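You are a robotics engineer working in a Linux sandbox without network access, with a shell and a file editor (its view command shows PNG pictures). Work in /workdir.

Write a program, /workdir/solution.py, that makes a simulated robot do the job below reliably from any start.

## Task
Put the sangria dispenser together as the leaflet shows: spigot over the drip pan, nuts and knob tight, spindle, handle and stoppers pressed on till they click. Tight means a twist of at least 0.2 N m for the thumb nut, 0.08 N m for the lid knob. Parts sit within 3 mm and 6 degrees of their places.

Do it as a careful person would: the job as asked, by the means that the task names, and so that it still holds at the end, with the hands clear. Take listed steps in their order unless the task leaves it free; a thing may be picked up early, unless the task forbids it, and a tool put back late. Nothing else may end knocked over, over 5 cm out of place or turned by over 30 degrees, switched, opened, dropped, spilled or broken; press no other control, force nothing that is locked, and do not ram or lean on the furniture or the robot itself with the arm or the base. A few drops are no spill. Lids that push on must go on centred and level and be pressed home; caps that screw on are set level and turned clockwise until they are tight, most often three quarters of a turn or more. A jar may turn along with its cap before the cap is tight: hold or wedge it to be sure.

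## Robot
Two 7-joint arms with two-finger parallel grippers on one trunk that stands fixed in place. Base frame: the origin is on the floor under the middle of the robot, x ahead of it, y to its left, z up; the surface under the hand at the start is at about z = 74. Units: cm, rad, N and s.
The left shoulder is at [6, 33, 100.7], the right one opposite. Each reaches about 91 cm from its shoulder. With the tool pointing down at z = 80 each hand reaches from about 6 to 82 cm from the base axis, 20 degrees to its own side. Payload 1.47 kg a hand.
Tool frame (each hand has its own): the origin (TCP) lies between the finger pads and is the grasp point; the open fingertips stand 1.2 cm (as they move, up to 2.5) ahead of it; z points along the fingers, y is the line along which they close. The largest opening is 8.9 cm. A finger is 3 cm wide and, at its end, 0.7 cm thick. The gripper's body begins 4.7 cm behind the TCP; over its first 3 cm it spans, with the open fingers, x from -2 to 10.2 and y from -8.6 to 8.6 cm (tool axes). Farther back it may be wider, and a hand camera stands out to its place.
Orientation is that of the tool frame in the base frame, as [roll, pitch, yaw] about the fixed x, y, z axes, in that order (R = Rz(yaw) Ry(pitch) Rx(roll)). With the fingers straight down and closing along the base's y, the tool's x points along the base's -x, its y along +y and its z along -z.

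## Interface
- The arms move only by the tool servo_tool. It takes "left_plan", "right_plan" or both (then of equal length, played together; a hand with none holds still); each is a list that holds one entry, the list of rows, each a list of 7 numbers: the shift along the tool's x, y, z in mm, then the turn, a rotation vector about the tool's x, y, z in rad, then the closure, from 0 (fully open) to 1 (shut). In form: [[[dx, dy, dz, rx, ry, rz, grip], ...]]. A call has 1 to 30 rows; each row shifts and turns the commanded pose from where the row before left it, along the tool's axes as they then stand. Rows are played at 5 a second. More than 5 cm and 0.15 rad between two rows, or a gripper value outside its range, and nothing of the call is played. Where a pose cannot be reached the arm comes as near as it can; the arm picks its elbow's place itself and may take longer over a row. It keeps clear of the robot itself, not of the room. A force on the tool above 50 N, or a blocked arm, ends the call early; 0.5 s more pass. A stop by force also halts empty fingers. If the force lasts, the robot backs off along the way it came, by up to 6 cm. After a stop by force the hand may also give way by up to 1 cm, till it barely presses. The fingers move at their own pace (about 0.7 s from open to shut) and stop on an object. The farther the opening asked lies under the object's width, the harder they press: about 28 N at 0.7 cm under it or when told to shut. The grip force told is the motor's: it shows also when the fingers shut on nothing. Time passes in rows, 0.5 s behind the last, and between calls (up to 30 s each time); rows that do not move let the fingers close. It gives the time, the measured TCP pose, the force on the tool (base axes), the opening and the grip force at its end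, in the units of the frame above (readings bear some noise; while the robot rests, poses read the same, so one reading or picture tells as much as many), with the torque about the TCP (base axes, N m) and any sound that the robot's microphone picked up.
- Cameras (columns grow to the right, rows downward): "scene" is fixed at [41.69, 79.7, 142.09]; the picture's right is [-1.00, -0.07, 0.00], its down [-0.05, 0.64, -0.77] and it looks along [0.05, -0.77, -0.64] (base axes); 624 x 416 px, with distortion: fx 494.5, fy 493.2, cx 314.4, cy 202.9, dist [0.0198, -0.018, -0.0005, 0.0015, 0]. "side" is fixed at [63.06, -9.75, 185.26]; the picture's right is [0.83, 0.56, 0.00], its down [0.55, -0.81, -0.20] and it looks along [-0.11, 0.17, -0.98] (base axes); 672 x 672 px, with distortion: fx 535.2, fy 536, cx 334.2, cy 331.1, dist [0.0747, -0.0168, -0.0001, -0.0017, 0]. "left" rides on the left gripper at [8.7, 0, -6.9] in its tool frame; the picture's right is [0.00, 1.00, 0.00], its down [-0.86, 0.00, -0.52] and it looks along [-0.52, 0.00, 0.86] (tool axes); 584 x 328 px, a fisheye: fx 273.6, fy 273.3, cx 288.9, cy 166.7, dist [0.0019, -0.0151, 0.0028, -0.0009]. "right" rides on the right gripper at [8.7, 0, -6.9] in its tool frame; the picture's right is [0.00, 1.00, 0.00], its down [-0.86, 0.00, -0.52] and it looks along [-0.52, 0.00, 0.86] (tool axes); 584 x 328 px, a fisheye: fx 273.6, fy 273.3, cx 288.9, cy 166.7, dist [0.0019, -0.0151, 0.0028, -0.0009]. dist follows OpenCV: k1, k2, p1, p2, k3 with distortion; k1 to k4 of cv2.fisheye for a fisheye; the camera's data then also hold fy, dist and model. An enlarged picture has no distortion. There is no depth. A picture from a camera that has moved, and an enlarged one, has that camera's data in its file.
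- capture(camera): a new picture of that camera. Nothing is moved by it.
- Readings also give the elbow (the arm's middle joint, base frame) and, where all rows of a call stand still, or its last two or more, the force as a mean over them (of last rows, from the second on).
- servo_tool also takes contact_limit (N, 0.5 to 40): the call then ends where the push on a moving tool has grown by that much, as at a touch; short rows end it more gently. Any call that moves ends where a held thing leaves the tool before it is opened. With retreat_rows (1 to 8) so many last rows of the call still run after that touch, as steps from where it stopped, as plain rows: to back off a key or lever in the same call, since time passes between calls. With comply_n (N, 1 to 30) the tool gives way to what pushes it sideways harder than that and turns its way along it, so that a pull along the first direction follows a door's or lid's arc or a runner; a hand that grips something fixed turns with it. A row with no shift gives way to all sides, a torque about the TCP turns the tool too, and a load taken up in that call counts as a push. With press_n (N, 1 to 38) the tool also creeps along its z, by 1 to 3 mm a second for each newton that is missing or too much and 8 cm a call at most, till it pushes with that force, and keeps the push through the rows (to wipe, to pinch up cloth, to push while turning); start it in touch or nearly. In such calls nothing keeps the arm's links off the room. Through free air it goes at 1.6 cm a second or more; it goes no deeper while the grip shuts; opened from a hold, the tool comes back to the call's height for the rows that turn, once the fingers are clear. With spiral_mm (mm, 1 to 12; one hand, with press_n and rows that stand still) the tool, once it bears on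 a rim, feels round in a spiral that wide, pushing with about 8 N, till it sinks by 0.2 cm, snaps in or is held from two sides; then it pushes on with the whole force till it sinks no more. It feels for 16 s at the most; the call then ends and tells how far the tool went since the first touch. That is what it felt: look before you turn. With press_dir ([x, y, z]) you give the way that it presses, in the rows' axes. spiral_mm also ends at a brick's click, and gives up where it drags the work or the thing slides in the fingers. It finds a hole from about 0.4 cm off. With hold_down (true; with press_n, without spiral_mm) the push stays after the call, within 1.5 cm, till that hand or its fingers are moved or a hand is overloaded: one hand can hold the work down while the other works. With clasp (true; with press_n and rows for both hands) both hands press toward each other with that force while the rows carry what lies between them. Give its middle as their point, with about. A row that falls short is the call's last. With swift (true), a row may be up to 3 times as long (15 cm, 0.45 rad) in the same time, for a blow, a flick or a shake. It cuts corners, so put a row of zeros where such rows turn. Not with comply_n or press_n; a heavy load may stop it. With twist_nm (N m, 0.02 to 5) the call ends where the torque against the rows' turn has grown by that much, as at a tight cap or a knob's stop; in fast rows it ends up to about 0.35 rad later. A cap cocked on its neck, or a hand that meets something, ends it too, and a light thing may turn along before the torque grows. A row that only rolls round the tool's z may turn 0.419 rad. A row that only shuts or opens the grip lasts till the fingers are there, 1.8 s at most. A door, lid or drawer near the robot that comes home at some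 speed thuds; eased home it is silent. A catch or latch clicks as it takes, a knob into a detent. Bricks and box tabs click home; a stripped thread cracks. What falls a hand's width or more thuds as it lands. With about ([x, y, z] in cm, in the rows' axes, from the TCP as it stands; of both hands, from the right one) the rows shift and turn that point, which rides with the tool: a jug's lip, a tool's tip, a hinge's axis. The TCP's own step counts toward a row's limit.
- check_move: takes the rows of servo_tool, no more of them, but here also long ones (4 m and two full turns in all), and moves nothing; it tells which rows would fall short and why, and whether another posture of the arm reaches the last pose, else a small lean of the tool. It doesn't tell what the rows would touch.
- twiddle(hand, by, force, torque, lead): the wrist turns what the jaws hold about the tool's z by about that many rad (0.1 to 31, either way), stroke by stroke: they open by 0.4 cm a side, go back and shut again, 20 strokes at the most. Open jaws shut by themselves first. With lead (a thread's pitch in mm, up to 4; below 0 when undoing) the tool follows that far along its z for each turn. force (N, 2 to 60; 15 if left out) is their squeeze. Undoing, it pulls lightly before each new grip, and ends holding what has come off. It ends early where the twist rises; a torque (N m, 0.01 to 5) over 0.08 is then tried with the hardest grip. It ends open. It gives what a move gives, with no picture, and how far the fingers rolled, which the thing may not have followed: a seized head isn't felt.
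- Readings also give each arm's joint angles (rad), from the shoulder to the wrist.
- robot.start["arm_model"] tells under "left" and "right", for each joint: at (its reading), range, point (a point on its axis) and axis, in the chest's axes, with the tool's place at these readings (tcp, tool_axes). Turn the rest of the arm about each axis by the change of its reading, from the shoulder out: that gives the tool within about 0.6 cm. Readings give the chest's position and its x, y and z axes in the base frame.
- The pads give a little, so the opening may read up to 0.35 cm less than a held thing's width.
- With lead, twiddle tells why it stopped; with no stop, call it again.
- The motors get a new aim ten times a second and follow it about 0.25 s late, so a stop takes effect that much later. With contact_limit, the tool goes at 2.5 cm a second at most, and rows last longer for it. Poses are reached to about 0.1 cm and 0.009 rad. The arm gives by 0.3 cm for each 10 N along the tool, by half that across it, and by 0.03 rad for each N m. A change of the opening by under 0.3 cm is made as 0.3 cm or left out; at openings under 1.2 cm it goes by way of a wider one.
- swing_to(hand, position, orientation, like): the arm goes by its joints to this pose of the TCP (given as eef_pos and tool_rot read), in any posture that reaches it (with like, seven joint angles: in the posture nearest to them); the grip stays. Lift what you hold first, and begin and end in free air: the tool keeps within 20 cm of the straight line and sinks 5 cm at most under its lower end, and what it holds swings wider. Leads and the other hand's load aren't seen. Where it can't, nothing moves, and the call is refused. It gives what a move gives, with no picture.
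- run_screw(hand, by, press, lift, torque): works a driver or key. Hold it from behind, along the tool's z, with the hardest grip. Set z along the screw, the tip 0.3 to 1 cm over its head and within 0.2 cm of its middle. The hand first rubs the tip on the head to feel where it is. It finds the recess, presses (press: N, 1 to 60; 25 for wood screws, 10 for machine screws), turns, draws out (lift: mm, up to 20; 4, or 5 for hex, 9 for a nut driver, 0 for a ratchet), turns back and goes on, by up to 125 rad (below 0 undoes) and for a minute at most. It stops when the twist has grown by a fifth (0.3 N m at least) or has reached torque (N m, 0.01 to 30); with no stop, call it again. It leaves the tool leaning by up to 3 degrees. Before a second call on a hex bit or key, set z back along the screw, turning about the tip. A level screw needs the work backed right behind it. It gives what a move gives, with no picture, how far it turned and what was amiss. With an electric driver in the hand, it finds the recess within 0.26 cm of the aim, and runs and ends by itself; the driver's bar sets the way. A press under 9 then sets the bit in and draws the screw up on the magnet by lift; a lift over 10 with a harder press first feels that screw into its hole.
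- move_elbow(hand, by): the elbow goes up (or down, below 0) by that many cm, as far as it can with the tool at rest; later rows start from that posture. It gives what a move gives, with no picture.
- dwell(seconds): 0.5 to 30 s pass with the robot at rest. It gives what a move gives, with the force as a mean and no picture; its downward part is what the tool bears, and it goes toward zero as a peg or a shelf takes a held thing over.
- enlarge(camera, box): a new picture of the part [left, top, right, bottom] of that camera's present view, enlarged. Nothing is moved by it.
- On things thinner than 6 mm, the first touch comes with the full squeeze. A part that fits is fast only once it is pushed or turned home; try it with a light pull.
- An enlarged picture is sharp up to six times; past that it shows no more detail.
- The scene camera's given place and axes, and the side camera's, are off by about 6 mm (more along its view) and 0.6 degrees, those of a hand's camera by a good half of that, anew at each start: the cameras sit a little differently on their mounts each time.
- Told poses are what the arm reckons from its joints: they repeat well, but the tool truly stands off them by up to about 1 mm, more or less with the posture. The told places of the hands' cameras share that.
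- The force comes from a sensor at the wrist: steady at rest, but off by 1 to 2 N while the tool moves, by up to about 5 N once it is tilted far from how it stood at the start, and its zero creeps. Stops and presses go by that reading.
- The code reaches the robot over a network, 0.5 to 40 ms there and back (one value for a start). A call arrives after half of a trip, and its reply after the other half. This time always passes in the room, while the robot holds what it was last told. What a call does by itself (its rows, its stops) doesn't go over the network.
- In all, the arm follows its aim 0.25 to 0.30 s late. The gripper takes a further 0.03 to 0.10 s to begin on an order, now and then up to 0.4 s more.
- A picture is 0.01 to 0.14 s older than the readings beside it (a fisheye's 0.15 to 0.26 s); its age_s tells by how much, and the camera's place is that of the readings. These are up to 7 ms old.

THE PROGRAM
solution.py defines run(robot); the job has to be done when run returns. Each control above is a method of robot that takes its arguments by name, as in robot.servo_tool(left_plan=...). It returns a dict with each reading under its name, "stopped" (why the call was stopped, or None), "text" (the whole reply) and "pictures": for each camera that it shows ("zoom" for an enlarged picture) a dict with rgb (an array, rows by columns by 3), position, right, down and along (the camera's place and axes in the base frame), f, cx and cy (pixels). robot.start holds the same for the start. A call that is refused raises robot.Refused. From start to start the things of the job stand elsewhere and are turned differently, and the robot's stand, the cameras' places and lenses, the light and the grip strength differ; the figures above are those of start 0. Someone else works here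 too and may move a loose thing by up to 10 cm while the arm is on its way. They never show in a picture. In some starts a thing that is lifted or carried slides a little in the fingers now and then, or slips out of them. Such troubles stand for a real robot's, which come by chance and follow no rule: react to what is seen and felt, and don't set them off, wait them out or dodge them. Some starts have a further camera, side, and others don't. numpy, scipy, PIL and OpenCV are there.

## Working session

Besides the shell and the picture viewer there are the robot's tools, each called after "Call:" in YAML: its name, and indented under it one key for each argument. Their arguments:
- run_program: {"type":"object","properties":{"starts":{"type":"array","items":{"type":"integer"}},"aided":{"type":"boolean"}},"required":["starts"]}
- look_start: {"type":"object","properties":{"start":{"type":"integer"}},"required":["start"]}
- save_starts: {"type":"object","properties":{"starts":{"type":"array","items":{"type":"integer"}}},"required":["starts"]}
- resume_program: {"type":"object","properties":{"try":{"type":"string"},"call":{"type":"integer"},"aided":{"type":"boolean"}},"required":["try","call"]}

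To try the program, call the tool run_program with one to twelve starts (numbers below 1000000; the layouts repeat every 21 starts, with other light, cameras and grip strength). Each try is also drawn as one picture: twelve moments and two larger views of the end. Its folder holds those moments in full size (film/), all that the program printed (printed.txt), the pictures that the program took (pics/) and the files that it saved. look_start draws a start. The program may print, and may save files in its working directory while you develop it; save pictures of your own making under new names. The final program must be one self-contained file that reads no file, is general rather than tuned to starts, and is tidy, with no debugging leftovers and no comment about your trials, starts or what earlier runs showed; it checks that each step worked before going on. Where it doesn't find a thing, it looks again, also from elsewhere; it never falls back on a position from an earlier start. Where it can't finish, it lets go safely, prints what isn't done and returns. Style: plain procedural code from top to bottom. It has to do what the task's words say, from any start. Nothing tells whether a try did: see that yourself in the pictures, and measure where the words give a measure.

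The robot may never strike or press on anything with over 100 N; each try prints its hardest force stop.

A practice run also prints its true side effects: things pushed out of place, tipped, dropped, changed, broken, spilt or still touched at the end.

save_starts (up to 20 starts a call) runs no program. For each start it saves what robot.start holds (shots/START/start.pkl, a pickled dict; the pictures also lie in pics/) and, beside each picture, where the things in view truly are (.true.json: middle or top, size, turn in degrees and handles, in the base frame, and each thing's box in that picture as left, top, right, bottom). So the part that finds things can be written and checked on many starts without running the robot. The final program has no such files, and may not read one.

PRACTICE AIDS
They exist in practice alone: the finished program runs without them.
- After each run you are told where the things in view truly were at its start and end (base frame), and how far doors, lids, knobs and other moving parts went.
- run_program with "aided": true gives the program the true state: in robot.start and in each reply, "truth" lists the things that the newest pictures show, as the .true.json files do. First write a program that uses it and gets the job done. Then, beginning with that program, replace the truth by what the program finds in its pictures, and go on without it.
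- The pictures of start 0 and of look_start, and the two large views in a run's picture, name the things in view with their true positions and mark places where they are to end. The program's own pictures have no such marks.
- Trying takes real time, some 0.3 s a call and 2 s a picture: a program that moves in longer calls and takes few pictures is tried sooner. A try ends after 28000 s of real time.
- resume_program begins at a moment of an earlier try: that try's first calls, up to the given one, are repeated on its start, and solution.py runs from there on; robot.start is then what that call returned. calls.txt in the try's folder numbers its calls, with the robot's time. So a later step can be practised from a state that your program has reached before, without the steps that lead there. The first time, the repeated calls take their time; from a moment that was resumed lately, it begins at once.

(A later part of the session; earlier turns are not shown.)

```bash
cd /workdir; cat src/i_skills.py
```

```text
# ---------------------------------------------------------------- taking and placing

SEEN = 0.3  # the share of a part's edges that a picture has to show
TRAY = ("pan", "grate")  # these have play in their places and may sit at a slant


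def look_at(hand, part):
    """Views that show as much of a part as the hand's camera can from where it is."""
    middle, radius = extent(part)
    sideways = radius * tool_pose(hand)[:3, 1]
    return [look(hand, middle + share * sideways, radius + 2) for share in ((0,) if radius < 8.5 else (-0.5, 0.5))]


def refit(part, views, spread, pivot=None, enough=SEEN, guess=(0, 0, 0)):
    """Corrects the pose of a part and of what is on it, if some views show enough of it. Gives the share shown."""
    members = [new_part(member["kind"], shifted(member["pose"], guess)) for member in family(part)]
    pose, quality = fit(members, views, known_parts(*family(part)), spread, pivot)
    log("refit", part["kind"], round(quality, 2), quality > enough, (pose - part["pose"])[:3, 3], rotvec(pose @ inverse(part["pose"])))  # DEV
    if quality > enough:
        move_part(part, pose)
    return quality


def refit_loose(part, views):
    """Corrects the pose of a part on the table. Tells whether the views show it there, and what is on it."""
    quality = refit(part, views, loose_spread(part, 0.3))
    if quality < 0.55:
        quality = max(quality, refit(part, views, loose_spread(part, 0.7), enough=max(quality + 0.05, 0.45)))
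    return quality > SEEN and all(refit(member, views, loose_spread(member, 0.1)) > SEEN for member in family(part)[1:])


def refit_host(goal, views):
    """Corrects the pose of the part that is to take another one. Flat views correct it only across their sight."""
    host, seat = goal["on"], goal_pose(goal)[:3, 3]
    sight = min((unit(seat - camera(view)[:3, 3]) for view in views), key=lambda way: way[2])
    spread = [0.3, 0.3, 0, 0, 0, 0.03 * bool(KINDS[host["kind"]]["fold"])] if sight[2] < -0.5 else [0, 0.15, 0, 0, 0, 0]
    if refit(host, views, spread, frame(seat, (0, 0, np.arctan2(sight[1], sight[0])))) < SEEN and not host["on"]:
        host["lost"] = True
        raise Trouble(f"the {host['kind']} is not where it was")


def study(hand, goal):
    """Looks at a narrow place from two sides, as it may not show well behind the part that goes there."""
    host, mouth = goal["on"], goal_pose(goal)[:3, 3] + goal["entry"] * UP
    views = look_around(mouth, extent(new_part(goal["kind"], STANDING))[1] + 2, 2, [hand], family(host))
    if views and host["on"]:
        refit_host(goal, views)
    elif views and not recognise(host, views, table_area(mouth, 2), [STANDING]):
        raise Trouble(f"the {host['kind']} is not where it was")


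def grab(job):
    """Looks at a loose part once more and grips it."""
    hand, part = job["hand"], job["part"]
    set_opening(hand, job["width"] + job["spare"])
    travel(hand, job["joints"])
    part["lost"] = not refit_loose(part, look_at(hand, part))
    if part["lost"]:
        raise Trouble(f"the {part['kind']} is not where it was")
    top = family(part)[-1]
    tool = top["pose"] @ inverse(top["at"]) @ job["pose"]
    touched = move(hand, backed(tool, 5), backed(tool, 1.4), step=1, contact_limit=4)
    for aside in () if touched else 0.08 * np.array([0, 1, -1, 2, -2, 3, -3, 4, -4] if job["slot"] else [0, 3, -3]):
        centre(hand, [0, 0, 1.4], apply(tool, [0, aside, 0]))
        move(hand, shifted(tool_pose(hand), 1.4 * tool[:3, 2]), step=0.3, contact_limit=4)
        if (inverse(tool) @ tool_pose(hand))[2, 3] > -0.25:
            set_opening(hand, 0)
            break
        log("caught", (inverse(tool) @ tool_pose(hand))[:3, 3])  # DEV
    log("take", part["kind"], hand, touched, reading(hand, "width"), job["width"], (inverse(tool) @ tool_pose(hand))[:3, 3])  # DEV
    if abs(reading(hand, "width") + 0.05 - job["width"]) > job["play"]:
        part["lost"] = True
        set_opening(hand, job["width"] + job["spare"])
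        move(hand, backed(tool, BACK))
        raise Trouble(f"the fingers missed the {part['kind']}")
    pose = inverse(tool_pose(hand)) @ part["pose"]
    pose[1, 3] -= apply(pose, job["pose"][:3, 3])[1]
    state[hand]["held"] = dict(part=part, pose=pose, width=float(reading(hand, "width")), origin=part["pose"],
                               slack=0.35 if job["slot"] else 0.9)


def loosen(hand):
    """Opens the fingers a little from what they hold."""
    held, state[hand]["held"] = state[hand]["held"], None
    set_opening(hand, held["width"] + held["slack"] if held else reading(hand, "width") + 0.9)


def let_go(hand):
    """Opens the fingers and withdraws them, as far as the arm reaches."""
    loosen(hand)
    move(hand, backed(tool_pose(hand), 2), backed(tool_pose(hand), BACK), may_fall_short=True)


def aim(hand, goal):
    """Sees whether the held part has slid or turned in the fingers, and where the part that is to take it stands.

    One view tells distances poorly, so along the line of sight the part is taken to have slid only downward.
    """
    held, tool = state[hand]["held"], tool_pose(hand)
    part, views = held["part"], look_at(hand, held["part"])
    jaws = frame(tool[:3, 3], (0, 0, np.arctan2(-tool[0, 1], tool[1, 1])))
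    height, enough = part["pose"][2, 3], SEEN
    depth = part_points(family(part))[:, 2].max() - apply(tool, [0, 0, tip(held["width"])])[2]
    for slide in np.arange(0, np.clip(depth - 0.3, 0.5, 3.5)):
        guess = (height - slide - part["pose"][2, 3]) * UP
        enough = max(enough, refit(part, views, [0.3, 0.1, 0.6, 0, 0, 0], jaws, enough, guess) + 0.06)
    refit(part, views, [0.3, 0.1, 0.5, 0.08, 0.1, 0.02], jaws, enough + 0.02)
    slid = (part["pose"] @ inverse(held["pose"]) - tool)[:3, 3]
    sight = unit(extent(part)[0] - camera(views[0])[:3, 3])
    weighted = sight * [1, 1, 0.02]
    move_part(part, shifted(part["pose"], -sight * (weighted @ slid) / (weighted @ sight + 0.05)))
    log("slid", (part["pose"] @ inverse(held["pose"]) - tool)[:3, 3], "sight", sight)  # DEV
    held["pose"] = inverse(tool) @ part["pose"]
    if goal["on"]:
        studied = goal["on"]["pose"]
        refit_host(goal, views + [look(hand, goal_pose(goal)[:3, 3], 12)])
        if narrow(goal):
            move_part(goal["on"], level((studied + goal["on"]["pose"]) / 2))


def height_over(part, goal):
    return (part["pose"] - goal_pose(goal))[2, 3]


def push_down(hand, force):
    """The options of a call that pushes straight down."""
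    return dict(press_n=force, press_dir=(-UP @ tool_pose(hand)[:3, :3]).tolist())


def sink(hand, part, goal):
    """Lets a held part straight down till it bears on something, slowly where that is to be expected."""
    heights = [height_over(part, goal)]
    while heights[-1] > goal["short"] * bool(goal["on"]) - 0.5:
        near = min(abs(heights[-1] - goal["entry"]), abs(heights[-1] - goal["short"])) < 0.7
        heights.append(heights[-1] - (0.14 if near else 0.5))
    move(hand, *[shifted(tool_pose(hand), (height - heights[0]) * UP) for height in heights], contact_limit=goal["force"])
    log("sink", part["kind"], (part["pose"] - goal_pose(goal))[:3, 3], reading(hand, "wrist_force"))  # DEV


def likeliest_way(hand, point, felt):
    """The level offset at which a narrow way in most likely is, by the offsets and heights at which a part has caught.

    Its place is least sure along the camera's line of sight. Close to it, a chamfer lets the part sink a little.
    """
    sight = unit(point - (tool_pose(hand) @ CAMERA)[:3, 3])
    grid = at_height(np.dstack(np.meshgrid(*[np.linspace(-0.5, 0.5, 41)] * 2)).reshape(-1, 2), 0)
    apart = cdist(grid[:, :2], felt[:, :2])
    tops = felt[:, 2] + np.maximum(0.27 - apart, 0)
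    doubt = np.log1p(((tops - np.median(tops, axis=1, keepdims=True)) / 0.045) ** 2) + np.exp(-(apart / 0.07) ** 2)
    return grid[np.argmin(doubt.sum(1) + 10 * (grid ** 2).sum(1) - 7.5 * (grid @ sight) ** 2)]


def feel_way(hand, part, goal, over):
    """Sinks the held part from over its goal, and feels for the way on where it catches. Tells whether it got there."""
    origin, resting = state[hand]["held"]["pose"][:3, 3], reading(hand, "wrist_force")
    seated = goal["short"] + np.clip(0.45 * (goal["entry"] - goal["short"]), 0.3, 0.8)
    felt, spirals, height = [], 2, np.inf
    centre(hand, origin, over)
    for _ in range(11):
        sink(hand, part, goal)
        last, height = height, height_over(part, goal)
        if height < seated or not goal["on"]:
            return True
        if height < goal["entry"] - 1:
            if height < 2.5 and last - height < 0.1:
                return True
            move(hand, shifted(tool_pose(hand), np.clip((reading(hand, "wrist_force") - resting) * [0.04, 0.04, 0], -0.12, 0.12)))
        elif goal["force"] >= 5 and spirals:
            spirals -= 1
            for angle in (0.8, -0.8) if goal["twist"] and not spirals else ():
                roll(hand, angle, 0.12, **push_down(hand, 8))
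            play(hand, np.zeros((3, 6)), spiral_mm=4, **push_down(hand, 8))
        elif goal["force"] < 5:
            felt.append((part["pose"] - goal_pose(goal))[:3, 3])
            move(hand, shifted(tool_pose(hand), 0.4 * UP))
            centre(hand, origin, over + likeliest_way(hand, over, np.array(felt)))
        else:
            break
    return False


def descend(hand, depth, force):
    """Goes slowly down till the tool pushes with a force. Tells whether it does."""
    return move(hand, shifted(tool_pose(hand), -depth * UP), step=0.12, contact_limit=force)


def feel_wall(hand, way, reach):
    """Goes slowly one way. Tells whether the tool meets something within reach, though not at once."""
    start = tool_pose(hand)
    touched = move(hand, shifted(start, reach * way), step=0.06, contact_limit=3)
    log("wall", touched, (tool_pose(hand) - start)[:3, 3] @ way, reading(hand, "wrist_force"))  # DEV
    return touched and (tool_pose(hand) - start)[:3, 3] @ way > 0.05


def tuck(job):
    """Leads the held pan into its recess, a lower corner first: up to the end wall, then up to the outer wall.

    Tells whether it met both. It is left there at a slant, from which it drops in.
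    """
    hand, goal = job["hand"], job["goal"]
    seat, grasp = goal_pose(goal), goal["slant"] @ job["turn"] @ inverse(state[hand]["held"]["pose"])
    end = np.sign(grasp[1, 3])
    dip = seat @ frame((0, 4.4 * end, 0), (-0.06 * end, 0, 0)) @ frame((0, -4.4 * end, 0)) @ inverse(seat)
    tool = shifted(dip @ seat @ grasp, -0.5 * end * seat[:3, 1])
    move(hand, shifted(tool, goal["lift"] * UP), shifted(tool, 1.3 * UP), step=1)
    touched = descend(hand, 1.9, 3)
    log("tuck", touched, (tool_pose(hand) - tool)[:3, 3], reading(hand, "wrist_force"))  # DEV
    if touched and (tool_pose(hand) - tool)[2, 3] < 0.55:
        move(hand, shifted(tool_pose(hand), 0.2 * UP))
        if feel_wall(hand, end * seat[:3, 1], 1.3):
            move(hand, shifted(inverse(dip) @ tool_pose(hand), -0.1 * end * seat[:3, 1]))
            if feel_wall(hand, seat[:3, 0], 1.5):
                return True
    move(hand, shifted(tool_pose(hand), 1.5 * UP), shifted(seat @ grasp, goal["lift"] * UP), step=1)
    return False


def lower(job):
    """Lets the held part down to its goal, or else takes it up again. Tells whether it got there."""
    hand, part, goal = job["hand"], job["part"], job["goal"]
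    heights = np.linspace(goal["lift"], goal["entry"] + 0.6, 2 + int(2 * (goal["lift"] - goal["entry"])))
    tools = way_down(hand, goal, job["tilt"], heights) @ job["turn"] @ inverse(state[hand]["held"]["pose"])
    move(hand, tools[0])
    touched = move(hand, *tools[1:], contact_limit=goal["force"])
    if touched and not goal["on"]:
        return True
    if not touched and feel_way(hand, part, goal, goal_pose(goal)[:3, 3] + heights[-1] * UP):
        return True
    rise = max(goal["entry"] + 0.6 - height_over(part, goal), 0)
    move(hand, shifted(tool_pose(hand), rise * UP), *tools[heights > height_over(part, goal) + rise][::-3], tools[0], step=1)
    return False


def put(job):
    """Carries the held part to its goal and lets it down there."""
    hand, part, goal = job["hand"], job["part"], job["goal"]
    travel(hand, job["above"])
    for _ in range(3):
        aim(hand, goal)
        if tuck(job) if tucked(goal) else lower(job):
            return
    goal["failed"].append(job)
    raise Trouble(f"the {part['kind']} does not go into its place")


def set_down(hand):
    """Puts what a hand holds back on the table: where it was, or on a free spot.

    After a slip the fingers may hold nothing, or something that hangs from them in an unknown way.
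    """
    held = state[hand]["held"]
    part, lift = held["part"], 3.0
    if part["lost"]:
        call("dwell", seconds=1)
        if reading(hand, "width") < 0.25:
            state[hand]["held"] = None
            return
        held["width"], held["slack"], lift = float(reading(hand, "width")), 1.5, 11.0
    option = dict(pose=inverse(held["pose"]), width=held["width"])
    for goal in [new_goal(part["kind"], None, held["origin"]), *table_goals(part)]:
        goal["lift"] = lift
        job = cheapest(placing(hand, part, [option], goal))
        if job:
            put(dict(job, hand=hand, part=part, goal=goal))
            let_go(hand)
            part["lost"] = True
            return
    raise Trouble(f"there is no room to set the {part['kind']} down")


def mount(part, goal):
    """Notes that a part is in its place."""
    move_part(part, goal_pose(goal))
    part.update(on=goal["on"], at=goal["at"])
    goal["part"] = part


def judge(part, goal, views):
    """Notes what some views show of a part at its goal: that it is in place, sits askew, or is not there."""
    part["on"] = goal["part"] = None
    move_part(part, goal_pose(goal))
    refit_host(goal, views)
    move_part(part, goal_pose(goal))
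    spread = [0.12, 0.12, 0.7, 0, 0, 0.06 * bool(KINDS[part["kind"]]["fold"])]
    if part["kind"] in TRAY:
        spread = [0.3, 0.3, 0.5, 0.06, 0.1, 0.04]
    quality = refit(part, views, spread, goal_pose(goal))
    rise, askew = height_over(part, goal), np.abs(rotvec(inverse(goal_pose(goal)) @ part["pose"])).max()
    log("check", part["kind"], round(quality, 2), rise, askew)  # DEV
    part["lost"] = quality < SEEN or rise < -max(0.6, 0.15 * length_of(part["kind"]))
    proud = min(0.3 * goal["entry"], 0.5) + goal["short"] * bool(goal["click"])
    if not part["lost"] and not goal["twist"] and rise < proud and askew < 0.07:
        mount(part, goal)
    if not part["lost"] and goal["twist"]:
        flipped = new_part(part["kind"], goal_pose(goal) @ inverted(length_of(part["kind"])))
        pose, better = fit([flipped], views, known_parts(part), spread)
        log("inverted?", better, pose[:3, 3] - goal_pose(goal)[:3, 3])  # DEV
        move_part(part, pose if better > quality else part["pose"])


def inspect(part, goal, hand=None):
    """Sees whether a part is in its place: from where a hand is, and in case of doubt from two more sides."""
    middle, radius = extent(new_part(part["kind"], goal_pose(goal)))
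    goal["part"] = None
    if hand and part["kind"] not in TRAY:
        judge(part, goal, look_at(hand, part) + [look(hand, middle, 12)])
    if goal["part"] is None:
        move_part(part, goal_pose(goal))
        part["lost"] = False
        judge(part, goal, look_around(middle, radius + 4, 2, seen=[*family(part), goal["on"]]))


# ---------------------------------------------------------------- screwing and pressing

def free_roll(hand, part, way):
    """How far the upright tool can roll round a part, clockwise (1) or counterclockwise (-1)."""
    angles = np.arange(0.1, 5.8, 0.1)
    joints = reading(hand, "joint angles") + np.outer(way * roll_sign(hand) * angles, np.eye(7)[6])
    free = gap(placed_balls(links(hand, joints)[1], body_balls(reading(hand, "width"))), obstacles(*family(part))) > 0.1
    return 0.1 * np.argmin(np.r_[free & (np.abs(joints[:, 6]) < 2.85), False])


def roll(hand, angle, pace, **options):
    """Rolls the upright tool, by pace a row at the most. Tells how far it went, and whether it was stopped."""
    tool, count = tool_pose(hand), int(abs(angle) / pace) + 1
    stopped = play(hand, [[0, 0, 0, 0, 0, angle / count]] * count, **options)["stopped"]
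    return angle / 2 + wrap(yaw_of(inverse(tool) @ tool_pose(hand)) - angle / 2), bool(stopped)


def regrip(hand, part, seat, width, back):
    """Lets go of a threaded part, rolls back round it by up to an angle, and takes it again with the tool upright."""
    loosen(hand)
    tool = tool_pose(hand)
    if incline(tool) < np.pi - 0.02:
        move(hand, fingertips(seat, np.arctan2(tool[1, 0], tool[0, 0]), 0, width, 0))
    roll(hand, -min(free_roll(hand, part, -1), back), 0.41)
    centre(hand, [0, 0, tip(width)], seat)
    set_opening(hand, 0)


def screw(hand, part, goal):
    """Screws the held part down, stroke by stroke, till two strokes in a row meet the twist."""
    state[hand]["held"], width, stops = None, reading(hand, "width"), 0
    seat = apply(tool_pose(hand), [0, 0, tip(width)])
    seat[2] = goal_pose(goal)[2, 3] + GRIPS[part["kind"]][0]["at"][2] + 0.1
    if incline(tool_pose(hand)) < np.pi - 0.04:
        regrip(hand, part, seat, width, 0)
    for _ in range(30):
        quick = goal["turns"] - goal["turned"]
        stroke = min(free_roll(hand, part, 1), quick if quick > 1 else 6)
        went, stopped = roll(hand, stroke, 0.41 if quick > 1 else 0.12, twist_nm=goal["twist"], **push_down(hand, goal["force"]))
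        goal["turned"] += went
        log("stroke", went, stopped, goal["turned"], tool_pose(hand)[:3, 3] + [0, 0, -tip(width)] - seat, reading(hand, "wrist_force"), reading(hand, "torque"), reading(hand, "width"))  # DEV
        seat[:2] = (seat[:2] + tool_pose(hand)[:2, 3]) / 2
        if abs(reading(hand, "width") - width) > 0.4 or goal["turned"] > 2 * goal["turns"]:
            break
        if stopped and goal["turned"] < 0.7 * goal["turns"]:
            goal["turned"] += roll(hand, -min(free_roll(hand, part, -1), 3), 0.3, twist_nm=2 * goal["twist"])[0]
            continue
        stops = stops + 1 if stopped else 0
        if stops == 2:
            move_part(goal["on"], shifted(goal["on"]["pose"], (seat - goal_pose(goal)[:3, 3]) * [1, 1, 0]))
            return mount(part, goal)
        regrip(hand, part, seat, width, 1.6 if stopped else 6)
    part["lost"] = True
    let_go(hand)
    raise Trouble(f"the {part['kind']} does not get tight")


def touches(hand, points, edge, solids, other_arm=None):
    """Ways to set the shut fingertips on one of some points, best first. Leaning ones use their edge if asked to."""
    poses = np.array([fingertips(point, heading, lean, 0, -1.5 * edge * np.sign(lean)) for point in points
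                      for heading in np.arange(16) * np.pi / 8 for lean in (0, 0.1, -0.1, 0.2, -0.2, 0.3, -0.3, 0.45, -0.45)])
    cost, joints = rate(hand, np.stack([shifted(poses, by * UP) for by in (4, 2, 0)], 1), [0], solids, other_arm=other_arm)
    cost += 2 * np.arccos(np.minimum(-poses[:, 2, 2], 1))
    return [dict(hand=hand, cost=cost[i], joints=joints[i], pose=poses[i]) for i in np.argsort(cost) if np.isfinite(cost[i])]


def top_of(part):
    return apply(part["pose"], [0, 0, length_of(part["kind"])])


def plan_press(part):
    """How a hand is to press a part home and, for the spigot's parts, how the other one keeps the jar from tipping."""
    jar = part["on"] if part["on"]["kind"] == "jar" else None
    pairs = []
    for hand in HANDS:
        for press in touches(hand, [top_of(part)], part["kind"] != "spindle", obstacles(part))[:12:3]:
            if jar:
                rim = apply(jar["pose"], [(5.95 * np.cos(a), 5.95 * np.sin(a), 16.9) for a in np.linspace(1.9, 4.38, 5)])
                hold = cheapest(touches(other(hand), rim, False, obstacles(), whole_arm(hand, press["joints"])))
                press = hold and dict(press, hold=hold, cost=press["cost"] + 0.5 * hold["cost"])
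            pairs.append(press)
    if not any(pairs):
        raise Trouble(f"the {part['kind']} is out of reach")
    return cheapest(pairs)


def rub_in(part, goal, reach):
    """Rubs a part that has not dropped into its recess to and fro under the shut fingertips."""
    for hand in HANDS:
        set_opening(hand, 0)
    top = top_of(family(part)[-1])[2] - height_over(part, goal) + goal["entry"]
    point = np.r_[apply(goal_pose(goal), [0.8, 0, 0])[:2], top]
    touch = cheapest(one for hand in HANDS for one in touches(hand, [point], True, obstacles(*family(part))))
    if not touch:
        raise Trouble(f"the {part['kind']} is out of reach")
    hand = touch["hand"]
    travel(hand, touch["joints"])
    move(hand, shifted(touch["pose"], 0.6 * UP))
    descend(hand, goal["entry"] + 1.2, 3)
    tool = tool_pose(hand)
    for axis in (goal_pose(goal)[:3, 0] * 0.5, goal_pose(goal)[:3, 1] * reach) * 2:
        for side in (1, -1, 0):
            shift = ((tool - tool_pose(hand))[:3, 3] + side * axis) * [1, 1, 0]
            move(hand, shifted(tool_pose(hand), shift), step=0.1, **push_down(hand, 4))
            log("rub", (tool_pose(hand) - touch["pose"])[:3, 3], reading(hand, "wrist_force"))  # DEV
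    move(hand, shifted(touch["pose"], 4 * UP))


def press_home(goal):
    """Presses a part with the shut fingertips till it clicks."""
    part = goal["part"]
    for hand in HANDS:
        set_opening(hand, 0)
    press = plan_press(part)
    hand, hold = press["hand"], press.get("hold")
    if hold:
        travel(hold["hand"], hold["joints"])
    travel(hand, press["joints"], alone=not hold)
    try:
        if hold:
            move(hold["hand"], shifted(hold["pose"], 0.5 * UP))
            descend(hold["hand"], 2.5, 3)
            play(hold["hand"], np.zeros((8, 6)), hold_down=True, **push_down(hold["hand"], 15))
        pose = shifted(press["pose"], (goal["entry"] + 0.3) * UP)
        move(hand, pose)
        for share in (0.6, 0.8, 1):
            centre(hand, [0, 0, tip(0)], apply(pose, [0, 0, tip(0)]))
            descend(hand, goal["entry"] + 2.2, share * goal["click"])
            log("press", part["kind"], (tool_pose(hand) - press["pose"])[:3, 3], reading(hand, "wrist_force"), state["heard"], goal["heard"])  # DEV
            move(hand, pose, may_fall_short=True)
            if state["heard"] > goal["heard"]:
                return
    finally:
        for one in filter(None, (press, hold)):
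            move(one["hand"], shifted(one["pose"], 4 * UP), contact_limit=30)
    inspect(part, goal)
    raise Trouble(f"the {part['kind']} does not click")
```

```bash
cd /workdir; cat src/y_steps.py src/z_run.py
```

```text
# ---------------------------------------------------------------- the job

def leaflet_steps():
    """The places of all parts, in the leaflet's order."""
    base, jar, pan, lid = (named(kind)[0] for kind in ("base", "jar", "pan", "lid"))
    rods = sorted(((STAND_X + x, y) for x, y in CORNERS), key=lambda rod: -apply(base["pose"], [*rod, 0])[0])
    steps = [new_goal("base", None, base["pose"])]
    steps += [new_goal("leg", base, frame((*rod, 1.8)), entry=12.5, force=6) for rod in rods]
    steps += [new_goal("shelf", base, frame((STAND_X, 0, 11.3)), entry=3.0, force=6)]
    steps += [new_goal("nut", base, frame((*rod, 12.7)), entry=1.6, short=0.8, lean=0, twist=0.3, turns=36) for rod in rods]
    slant = frame((2.2, 0, 0), (0, 0.2, 0)) @ frame((-2.8, 0, 0))
    steps += [new_goal("grate", pan, frame((0, 0, 0.4)), entry=1.2, short=0.5, force=3),
              new_goal("pan", base, frame((8.05, 0, 1.3)), entry=0.5, force=4, slant=slant),
              new_goal("jar", base, frame((STAND_X, 0, 11.9)), entry=0.8, lift=3.5, force=6),
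              new_goal("spindle", jar, frame((SPIGOT_X, 0, 2.8)), entry=1.8, short=0.8, force=3, click=30),
              new_goal("handle", jar, frame((SPIGOT_X, 0, 5.43)), entry=1.0, short=0.3, force=3, click=30)]
    steps += [new_goal(kind, jar, frame((0, y, 1.3)), entry=0.75, lift=16.2, force=4)
              for kind, y in (("ice tube", -2.75), ("basket", 2.75))]
    steps += [new_goal(kind, named(tube)[0], frame((0, 0, 11.4)), entry=0.8, lift=4.8, short=0.2, click=38)
              for kind, tube in (("blue stopper", "ice tube"), ("red stopper", "basket"))]
    steps += [new_goal("knob", lid, frame((0, 0, 1.8)), entry=1.2, short=0.5, lean=0, force=13, twist=0.13, turns=16.5),
              new_goal("lid", jar, frame((0, 0, 15.2)), entry=0.8, force=15)]
    place_base(steps)
    return steps


def loose(kind):
    return [part for part in named(kind) if part["on"] is None]


def at_goal(part, goal):
    """Whether a part was last known to be at a goal, in its place or not."""
    return goal["on"] and part["kind"] == goal["kind"] and np.linalg.norm((part["pose"] - goal_pose(goal))[:2, 3]) < 1.5


def parts_for(goal):
    """The loose parts that can go to a goal: only the one that is there already, if there is one."""
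    return [part for part in loose(goal["kind"]) if at_goal(part, goal)] or loose(goal["kind"])


def best_plan(goal):
    """The best way to bring a loose part to a goal in one go, or None."""
    return cheapest(plan(part, goal) for part in parts_for(goal))


def access(goal):
    """The best way to put a part at a goal, wherever it lay; None if there is none."""
    part = parts_for(goal)[0]
    options = grasps(part)
    return cheapest(dict(cost=way["cost"] + one["cost"]) for hand in HANDS
                    for one, way in zip(options, placing(hand, part, options, goal)))


def loose_parts():
    return [part for part in known_parts() if part["on"] is None and part["kind"] in LOOSE]


def imagine_gone(parts, question):
    """The answer to a question, asked as if some parts were not on the table."""
    for part in parts:
        move_part(part, shifted(part["pose"], -50 * UP))
    answer = question()
    for part in parts:
        move_part(part, shifted(part["pose"], 50 * UP))
    return answer


def move_neighbour(points, then, keep=()):
    """A way to move aside one of the loose parts near some points that keep then from finding a plan, or None."""
    near = sorted(without(loose_parts(), keep), key=lambda part: cdist(part_points([part]), points).min())[:6]
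    if not imagine_gone(near, then):
        return None
    for part in sorted(near[::-1], key=lambda part: extent(part)[1] < 8):
        if imagine_gone(without(near, [part]), then):
            near = without(near, [part])
    for part in near:
        job = plan(part) and plan_move_aside(part, lambda: imagine_gone(without(near, [part]), then))
        if job:
            return job
    return None


def clear_away(part, then):
    """A way to move a part aside, or first one that keeps the hands from it; None if there is none."""
    if plan(part):
        return plan_move_aside(part, then) or plan_move_aside(part, lambda: plan(part))
    return move_neighbour([part["pose"][:3, 3]], lambda: plan(part), [part])


def next_job(goal):
    """The next thing to do for a goal: to put its part there, or first to move that or another part."""
    parts, host = loose(goal["kind"]), goal["on"]
    if any(map(tumbled, parts)):
        parts = [part for part in parts if tumbled(part)][:1]
        then, places = (lambda: plan(parts[0])), [parts[0]["pose"][:3, 3]]
    elif not access(goal):
        parts = [host] if host["on"] is None and host["kind"] in LOOSE else []
        then, places = (lambda: access(goal)), [goal_pose(goal)[:3, 3]]
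    else:
        job = best_plan(goal)
        if job:
            return job
        then, places = (lambda: best_plan(goal)), [part["pose"][:3, 3] for part in parts]
    for part in parts:
        job = plan(part) and plan_move_aside(part, then)
        if job:
            return job
    job = move_neighbour(places, then, [host, *loose(goal["kind"])]) or parts and clear_away(parts[0], then)
    if not job:
        for part in loose_parts():
            part["awkward"] = True
        raise Trouble(f"there is no way to bring the {goal['kind']} to its place")
    return job


def foresee(steps, kind, question):
    """The answer to a question about the next goal of a kind, asked as things will stand when its turn comes."""
    things = state["parts"] + steps
    saved = [dict(thing) for thing in things]
    for goal in steps:
        if goal["part"] is None and goal["kind"] == kind:
            break
        if goal["part"] is None:
            mount(loose(goal["kind"])[0], goal)
    answer = question(goal)
    for thing, was in zip(things, saved):
        thing.update(was)
    return answer


def cut_off(steps, part):
    """Whether the finished steps will keep the hands from a part, even with its neighbours out of the way."""
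    return not foresee(steps, part["kind"], lambda _: imagine_gone(without(loose_parts(), [part]), lambda: plan(part)))


def place_base(steps):
    """Sets where the base is to stand: so near that upright tools reach its rods, and the parts behind it."""
    base, goal = named("base")[0], steps[0]
    rods = apply(base["pose"], [(STAND_X + x, y, 0) for x, y in CORNERS])
    far = cdist(rods[:, :2], [state[hand]["points"][0][:2] for hand in HANDS]).min(1).max()
    most = min(part_points([base])[:, 0].min() - table_area()[0] - 1, 11)
    places = [shifted(base["pose"], [-by, 0, 0]) for by in (min(1.1 * (far - 65), most) * (far > 67), most)]
    stuck = [part for part in loose_parts() if part["pose"][0, 3] > base["pose"][0, 3] and not plan(part)]
    counts = []
    for goal["at"] in places:
        counts.append(sum(cut_off(steps, part) and not foresee(steps, "leg", lambda _: plan(part)) for part in stuck))
    goal["at"] = places[np.argmin(counts)]


def plan_slide(base, goal):
    """The best way to slide the base to a goal, or None."""
    options, shift, jobs = grasps(base), (goal["at"] - base["pose"])[:3, 3], []

    def ways_of(one):
        tool = base["pose"] @ one["pose"]
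        return np.array([[backed(tool, BACK), backed(tool, 4), *(shifted(tool, share * shift) for share in (0, 0.3, 0.7, 1)),
                          backed(shifted(tool, shift), BACK)]])

    for hand in HANDS:
        rated = rate_grasps(hand, options, ways_of, lambda one: one["spare"], obstacles(base), solids_of([base]))
        jobs += [dict(one, part=base, goal=goal, hand=hand, joints=joints, cost=cost + one["cost"])
                 for one, (cost, _, joints) in zip(options, rated)]
    return cheapest(jobs)


def first_job(steps):
    """The next thing to do before the stand is built: to bring the base nearer, and the parts that it would cut off."""
    base, goal = named("base")[0], steps[0]
    parts = loose_parts()

    def rescue(part):
        return clear_away(part, lambda: foresee(steps, part["kind"], lambda later: plan(part, later)))

    if np.linalg.norm((goal["at"] - base["pose"])[:2, 3]) > 1.5:
        state["reserved"] = [(pose, slab(0, 1.8, 13.3, 9.5, x=1.0)) for pose in (base["pose"], goal["at"])]
        ahead = [part for part in parts if distance(part_points([part]), state["reserved"][1:]).min() < 0
                 and distance(part_points([part]), solids_of([new_part("base", goal["at"])])).min() < 2.5]
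        job = rescue(ahead[0]) if ahead else plan_slide(base, goal) or move_neighbour(
            [apply(goal["at"], [12, 0, 0])], lambda: plan_slide(base, goal))
        if job:
            return job
    state["reserved"], goal["at"] = [], base["pose"]
    for part in [part for part in parts if not part["judged"]]:
        later = foresee(steps, part["kind"], lambda _: plan(part))
        now = later and later["cost"] > 1.6 and plan(part)
        job = (now and later["cost"] > now["cost"] + 0.7 or not later and cut_off(steps, part)) and rescue(part)
        part["judged"] = not job or job["part"] is part
        if job:
            return job
    return None


def carry_out(job):
    """Takes a part and puts it on another one or on the table. The base is slid; a part on its thread stays there."""
    hand, part, goal = job["hand"], job["part"], job["goal"]
    log("JOB", part["kind"], "->", goal["on"] and goal["on"]["kind"], job["hand"], "cost", job["cost"], "tilt", job.get("tilt"), "lean", np.arccos(min(1, -(part["pose"] @ job["pose"])[2, 2])), part["pose"][:3, 3], goal_pose(goal)[:3, 3])  # DEV
    if narrow(goal):
        study(hand, goal)
    grab(job)
    goal["heard"] = state["heard"]
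    if part["kind"] == "base":
        move(hand, shifted(tool_pose(hand), (goal["at"] - part["pose"])[:3, 3]), step=0.5, contact_limit=30)
        goal["at"] = level(shifted(part["pose"], (TABLE - part["pose"][2, 3]) * UP))
    elif not (at_goal(part, goal) and 0 < goal["turned"] < 2 * goal["turns"]):
        rise = max(4, goal["lift"] if at_goal(part, goal) else 0)
        if move(hand, shifted(tool_pose(hand), rise * UP), step=1, contact_limit=12):
            let_go(hand)
            raise Trouble(f"the {part['kind']} is stuck")
        put(job)
        goal["turned"] = 0.0
    if goal["twist"]:
        screw(hand, part, goal)
    let_go(hand)
    if not goal["on"]:
        move_part(part, goal["at"])
        if goal["short"]:
            confirm(part, goal["at"])
        else:
            refit_loose(part, look_at(hand, part))
    elif not goal["twist"]:
        inspect(part, goal, hand)
        if goal["part"] is None:
            raise Trouble(f"the {part['kind']} is not seen in its place")
        inspect_load(part)


def inspect_load(host):
    """Sees whether what lies loosely in a part is still in its place, and else takes up that step again."""
    for goal in state["steps"]:
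        if goal["on"] is host and goal["done"] and not goal["twist"] and not goal["click"]:
            inspect(goal["part"], goal)
            goal["done"] = goal["part"] is not None


def recover(goal):
    """Frees the hands after trouble, and finds the parts that are no longer where they were."""
    for hand in HANDS:
        if state[hand]["held"]:
            set_down(hand)
    for part in state["parts"]:
        if at_goal(part, goal) and part["on"] is None:
            if part["lost"]:
                inspect(part, goal)
            in_base = part["kind"] == "pan" or part["kind"] == "grate" and goal["on"]["on"]
            if in_base and not part["lost"] and part["on"] is None:
                rub_in(part, goal, 0.5 if part["kind"] == "pan" else 1.3)
                inspect(part, goal)
            if part["on"]:
                inspect_load(part)
        if part["lost"]:
            riders = [one for one in loose(goal["kind"]) if part is goal["on"] and at_goal(one, goal)]
            locate(part)
            for one in riders:
                move_part(one, goal_pose(goal))
                one["lost"] = True
            inspect_load(part)


def review_jar():
    """Takes up the jar's step again if the work on its spigot has turned it."""
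    jar, goal = named("jar")[0], next(goal for goal in state["steps"] if goal["kind"] == "jar")
    if goal["done"] and not named("ice tube")[0]["on"] and abs(yaw_of(inverse(goal_pose(goal)) @ jar["pose"])) > 0.07:
        log("jar turned", yaw_of(inverse(goal_pose(goal)) @ jar["pose"]))  # DEV
        jar["on"], goal["part"], goal["done"] = None, None, False


def advance(goal):
    """Does the next thing that a step needs: presses its part home, brings that part, or makes way for it."""
    if goal["part"] is not None:
        if goal["click"]:
            press_home(goal)
        goal["done"] = True
        return
    job = next_job(goal) if goal["on"] else first_job(state["steps"])
    if job:
        carry_out(job)
    else:
        mount(named("base")[0], goal)


def next_step():
    return next((goal for goal in state["steps"] if not goal["done"]), None)


def assemble():
    """Takes the steps in their order. After trouble a step is tried again, a few times."""
    while goal := next_step():
        if not goal["tries"]:  # DEV
            dump(f"s{[one is goal for one in state['steps']].index(True)}")  # DEV
            log("STEP", [one is goal for one in state["steps"]].index(True), goal["kind"], "cpu", round(_time.process_time()), _time.strftime("%H:%M:%S"))  # DEV
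        goal["tries"] += 1
        try:
            recover(goal)
            review_jar()
            if next_step() is goal:
                advance(goal)
        except (Trouble, state["robot"].Refused) as trouble:
            log("TROUBLE", trouble)  # DEV
            dump(f"t{state['ncall']}")  # DEV
            goal["tries"] += 4
            if goal["tries"] > 40:
                raise
        if goal["tries"] > 45:
            raise Trouble(f"the {goal['kind']} cannot be brought to its place")


def clear_hand(hand):
    """Sets down what a hand still holds, and takes it away from the table."""
    try:
        if state[hand]["held"]:
            set_down(hand)
        park(hand)
    except (Trouble, state["robot"].Refused) as trouble:
        print(f"The {hand} hand could not go back as planned: {trouble}.")
        if state[hand]["held"]:
            move(hand, shifted(tool_pose(hand), (TABLE - 1 - lowest(carried(hand))) * UP), contact_limit=4)
        loosen(hand)
        move(hand, backed(tool_pose(hand), BACK), contact_limit=10)


def run(robot):
    state.update(robot=robot, read=dict(robot.start), heard=0, steps=[])
    read_arms(robot.start)
    for hand, y in zip(HANDS, (48, -48)):
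        state[hand]["home"] = solve(hand, shifted(pointing(0, 0.1), [30, y, 114]))[0][0]
    try:
        find_parts()
        state["steps"] = leaflet_steps()
        assemble()
        print("The dispenser is assembled.")
    except Exception as trouble:
        log(_tb.format_exc())  # DEV
        left = ", ".join(goal["kind"] for goal in state["steps"] if not goal["done"])
        print(f"Stopped: {trouble}. Not done: {left or 'all steps'}.")
    for hand in sorted(HANDS, key=lambda hand: not state[hand]["held"]):
        clear_hand(hand)
    dump("end")  # DEV
```

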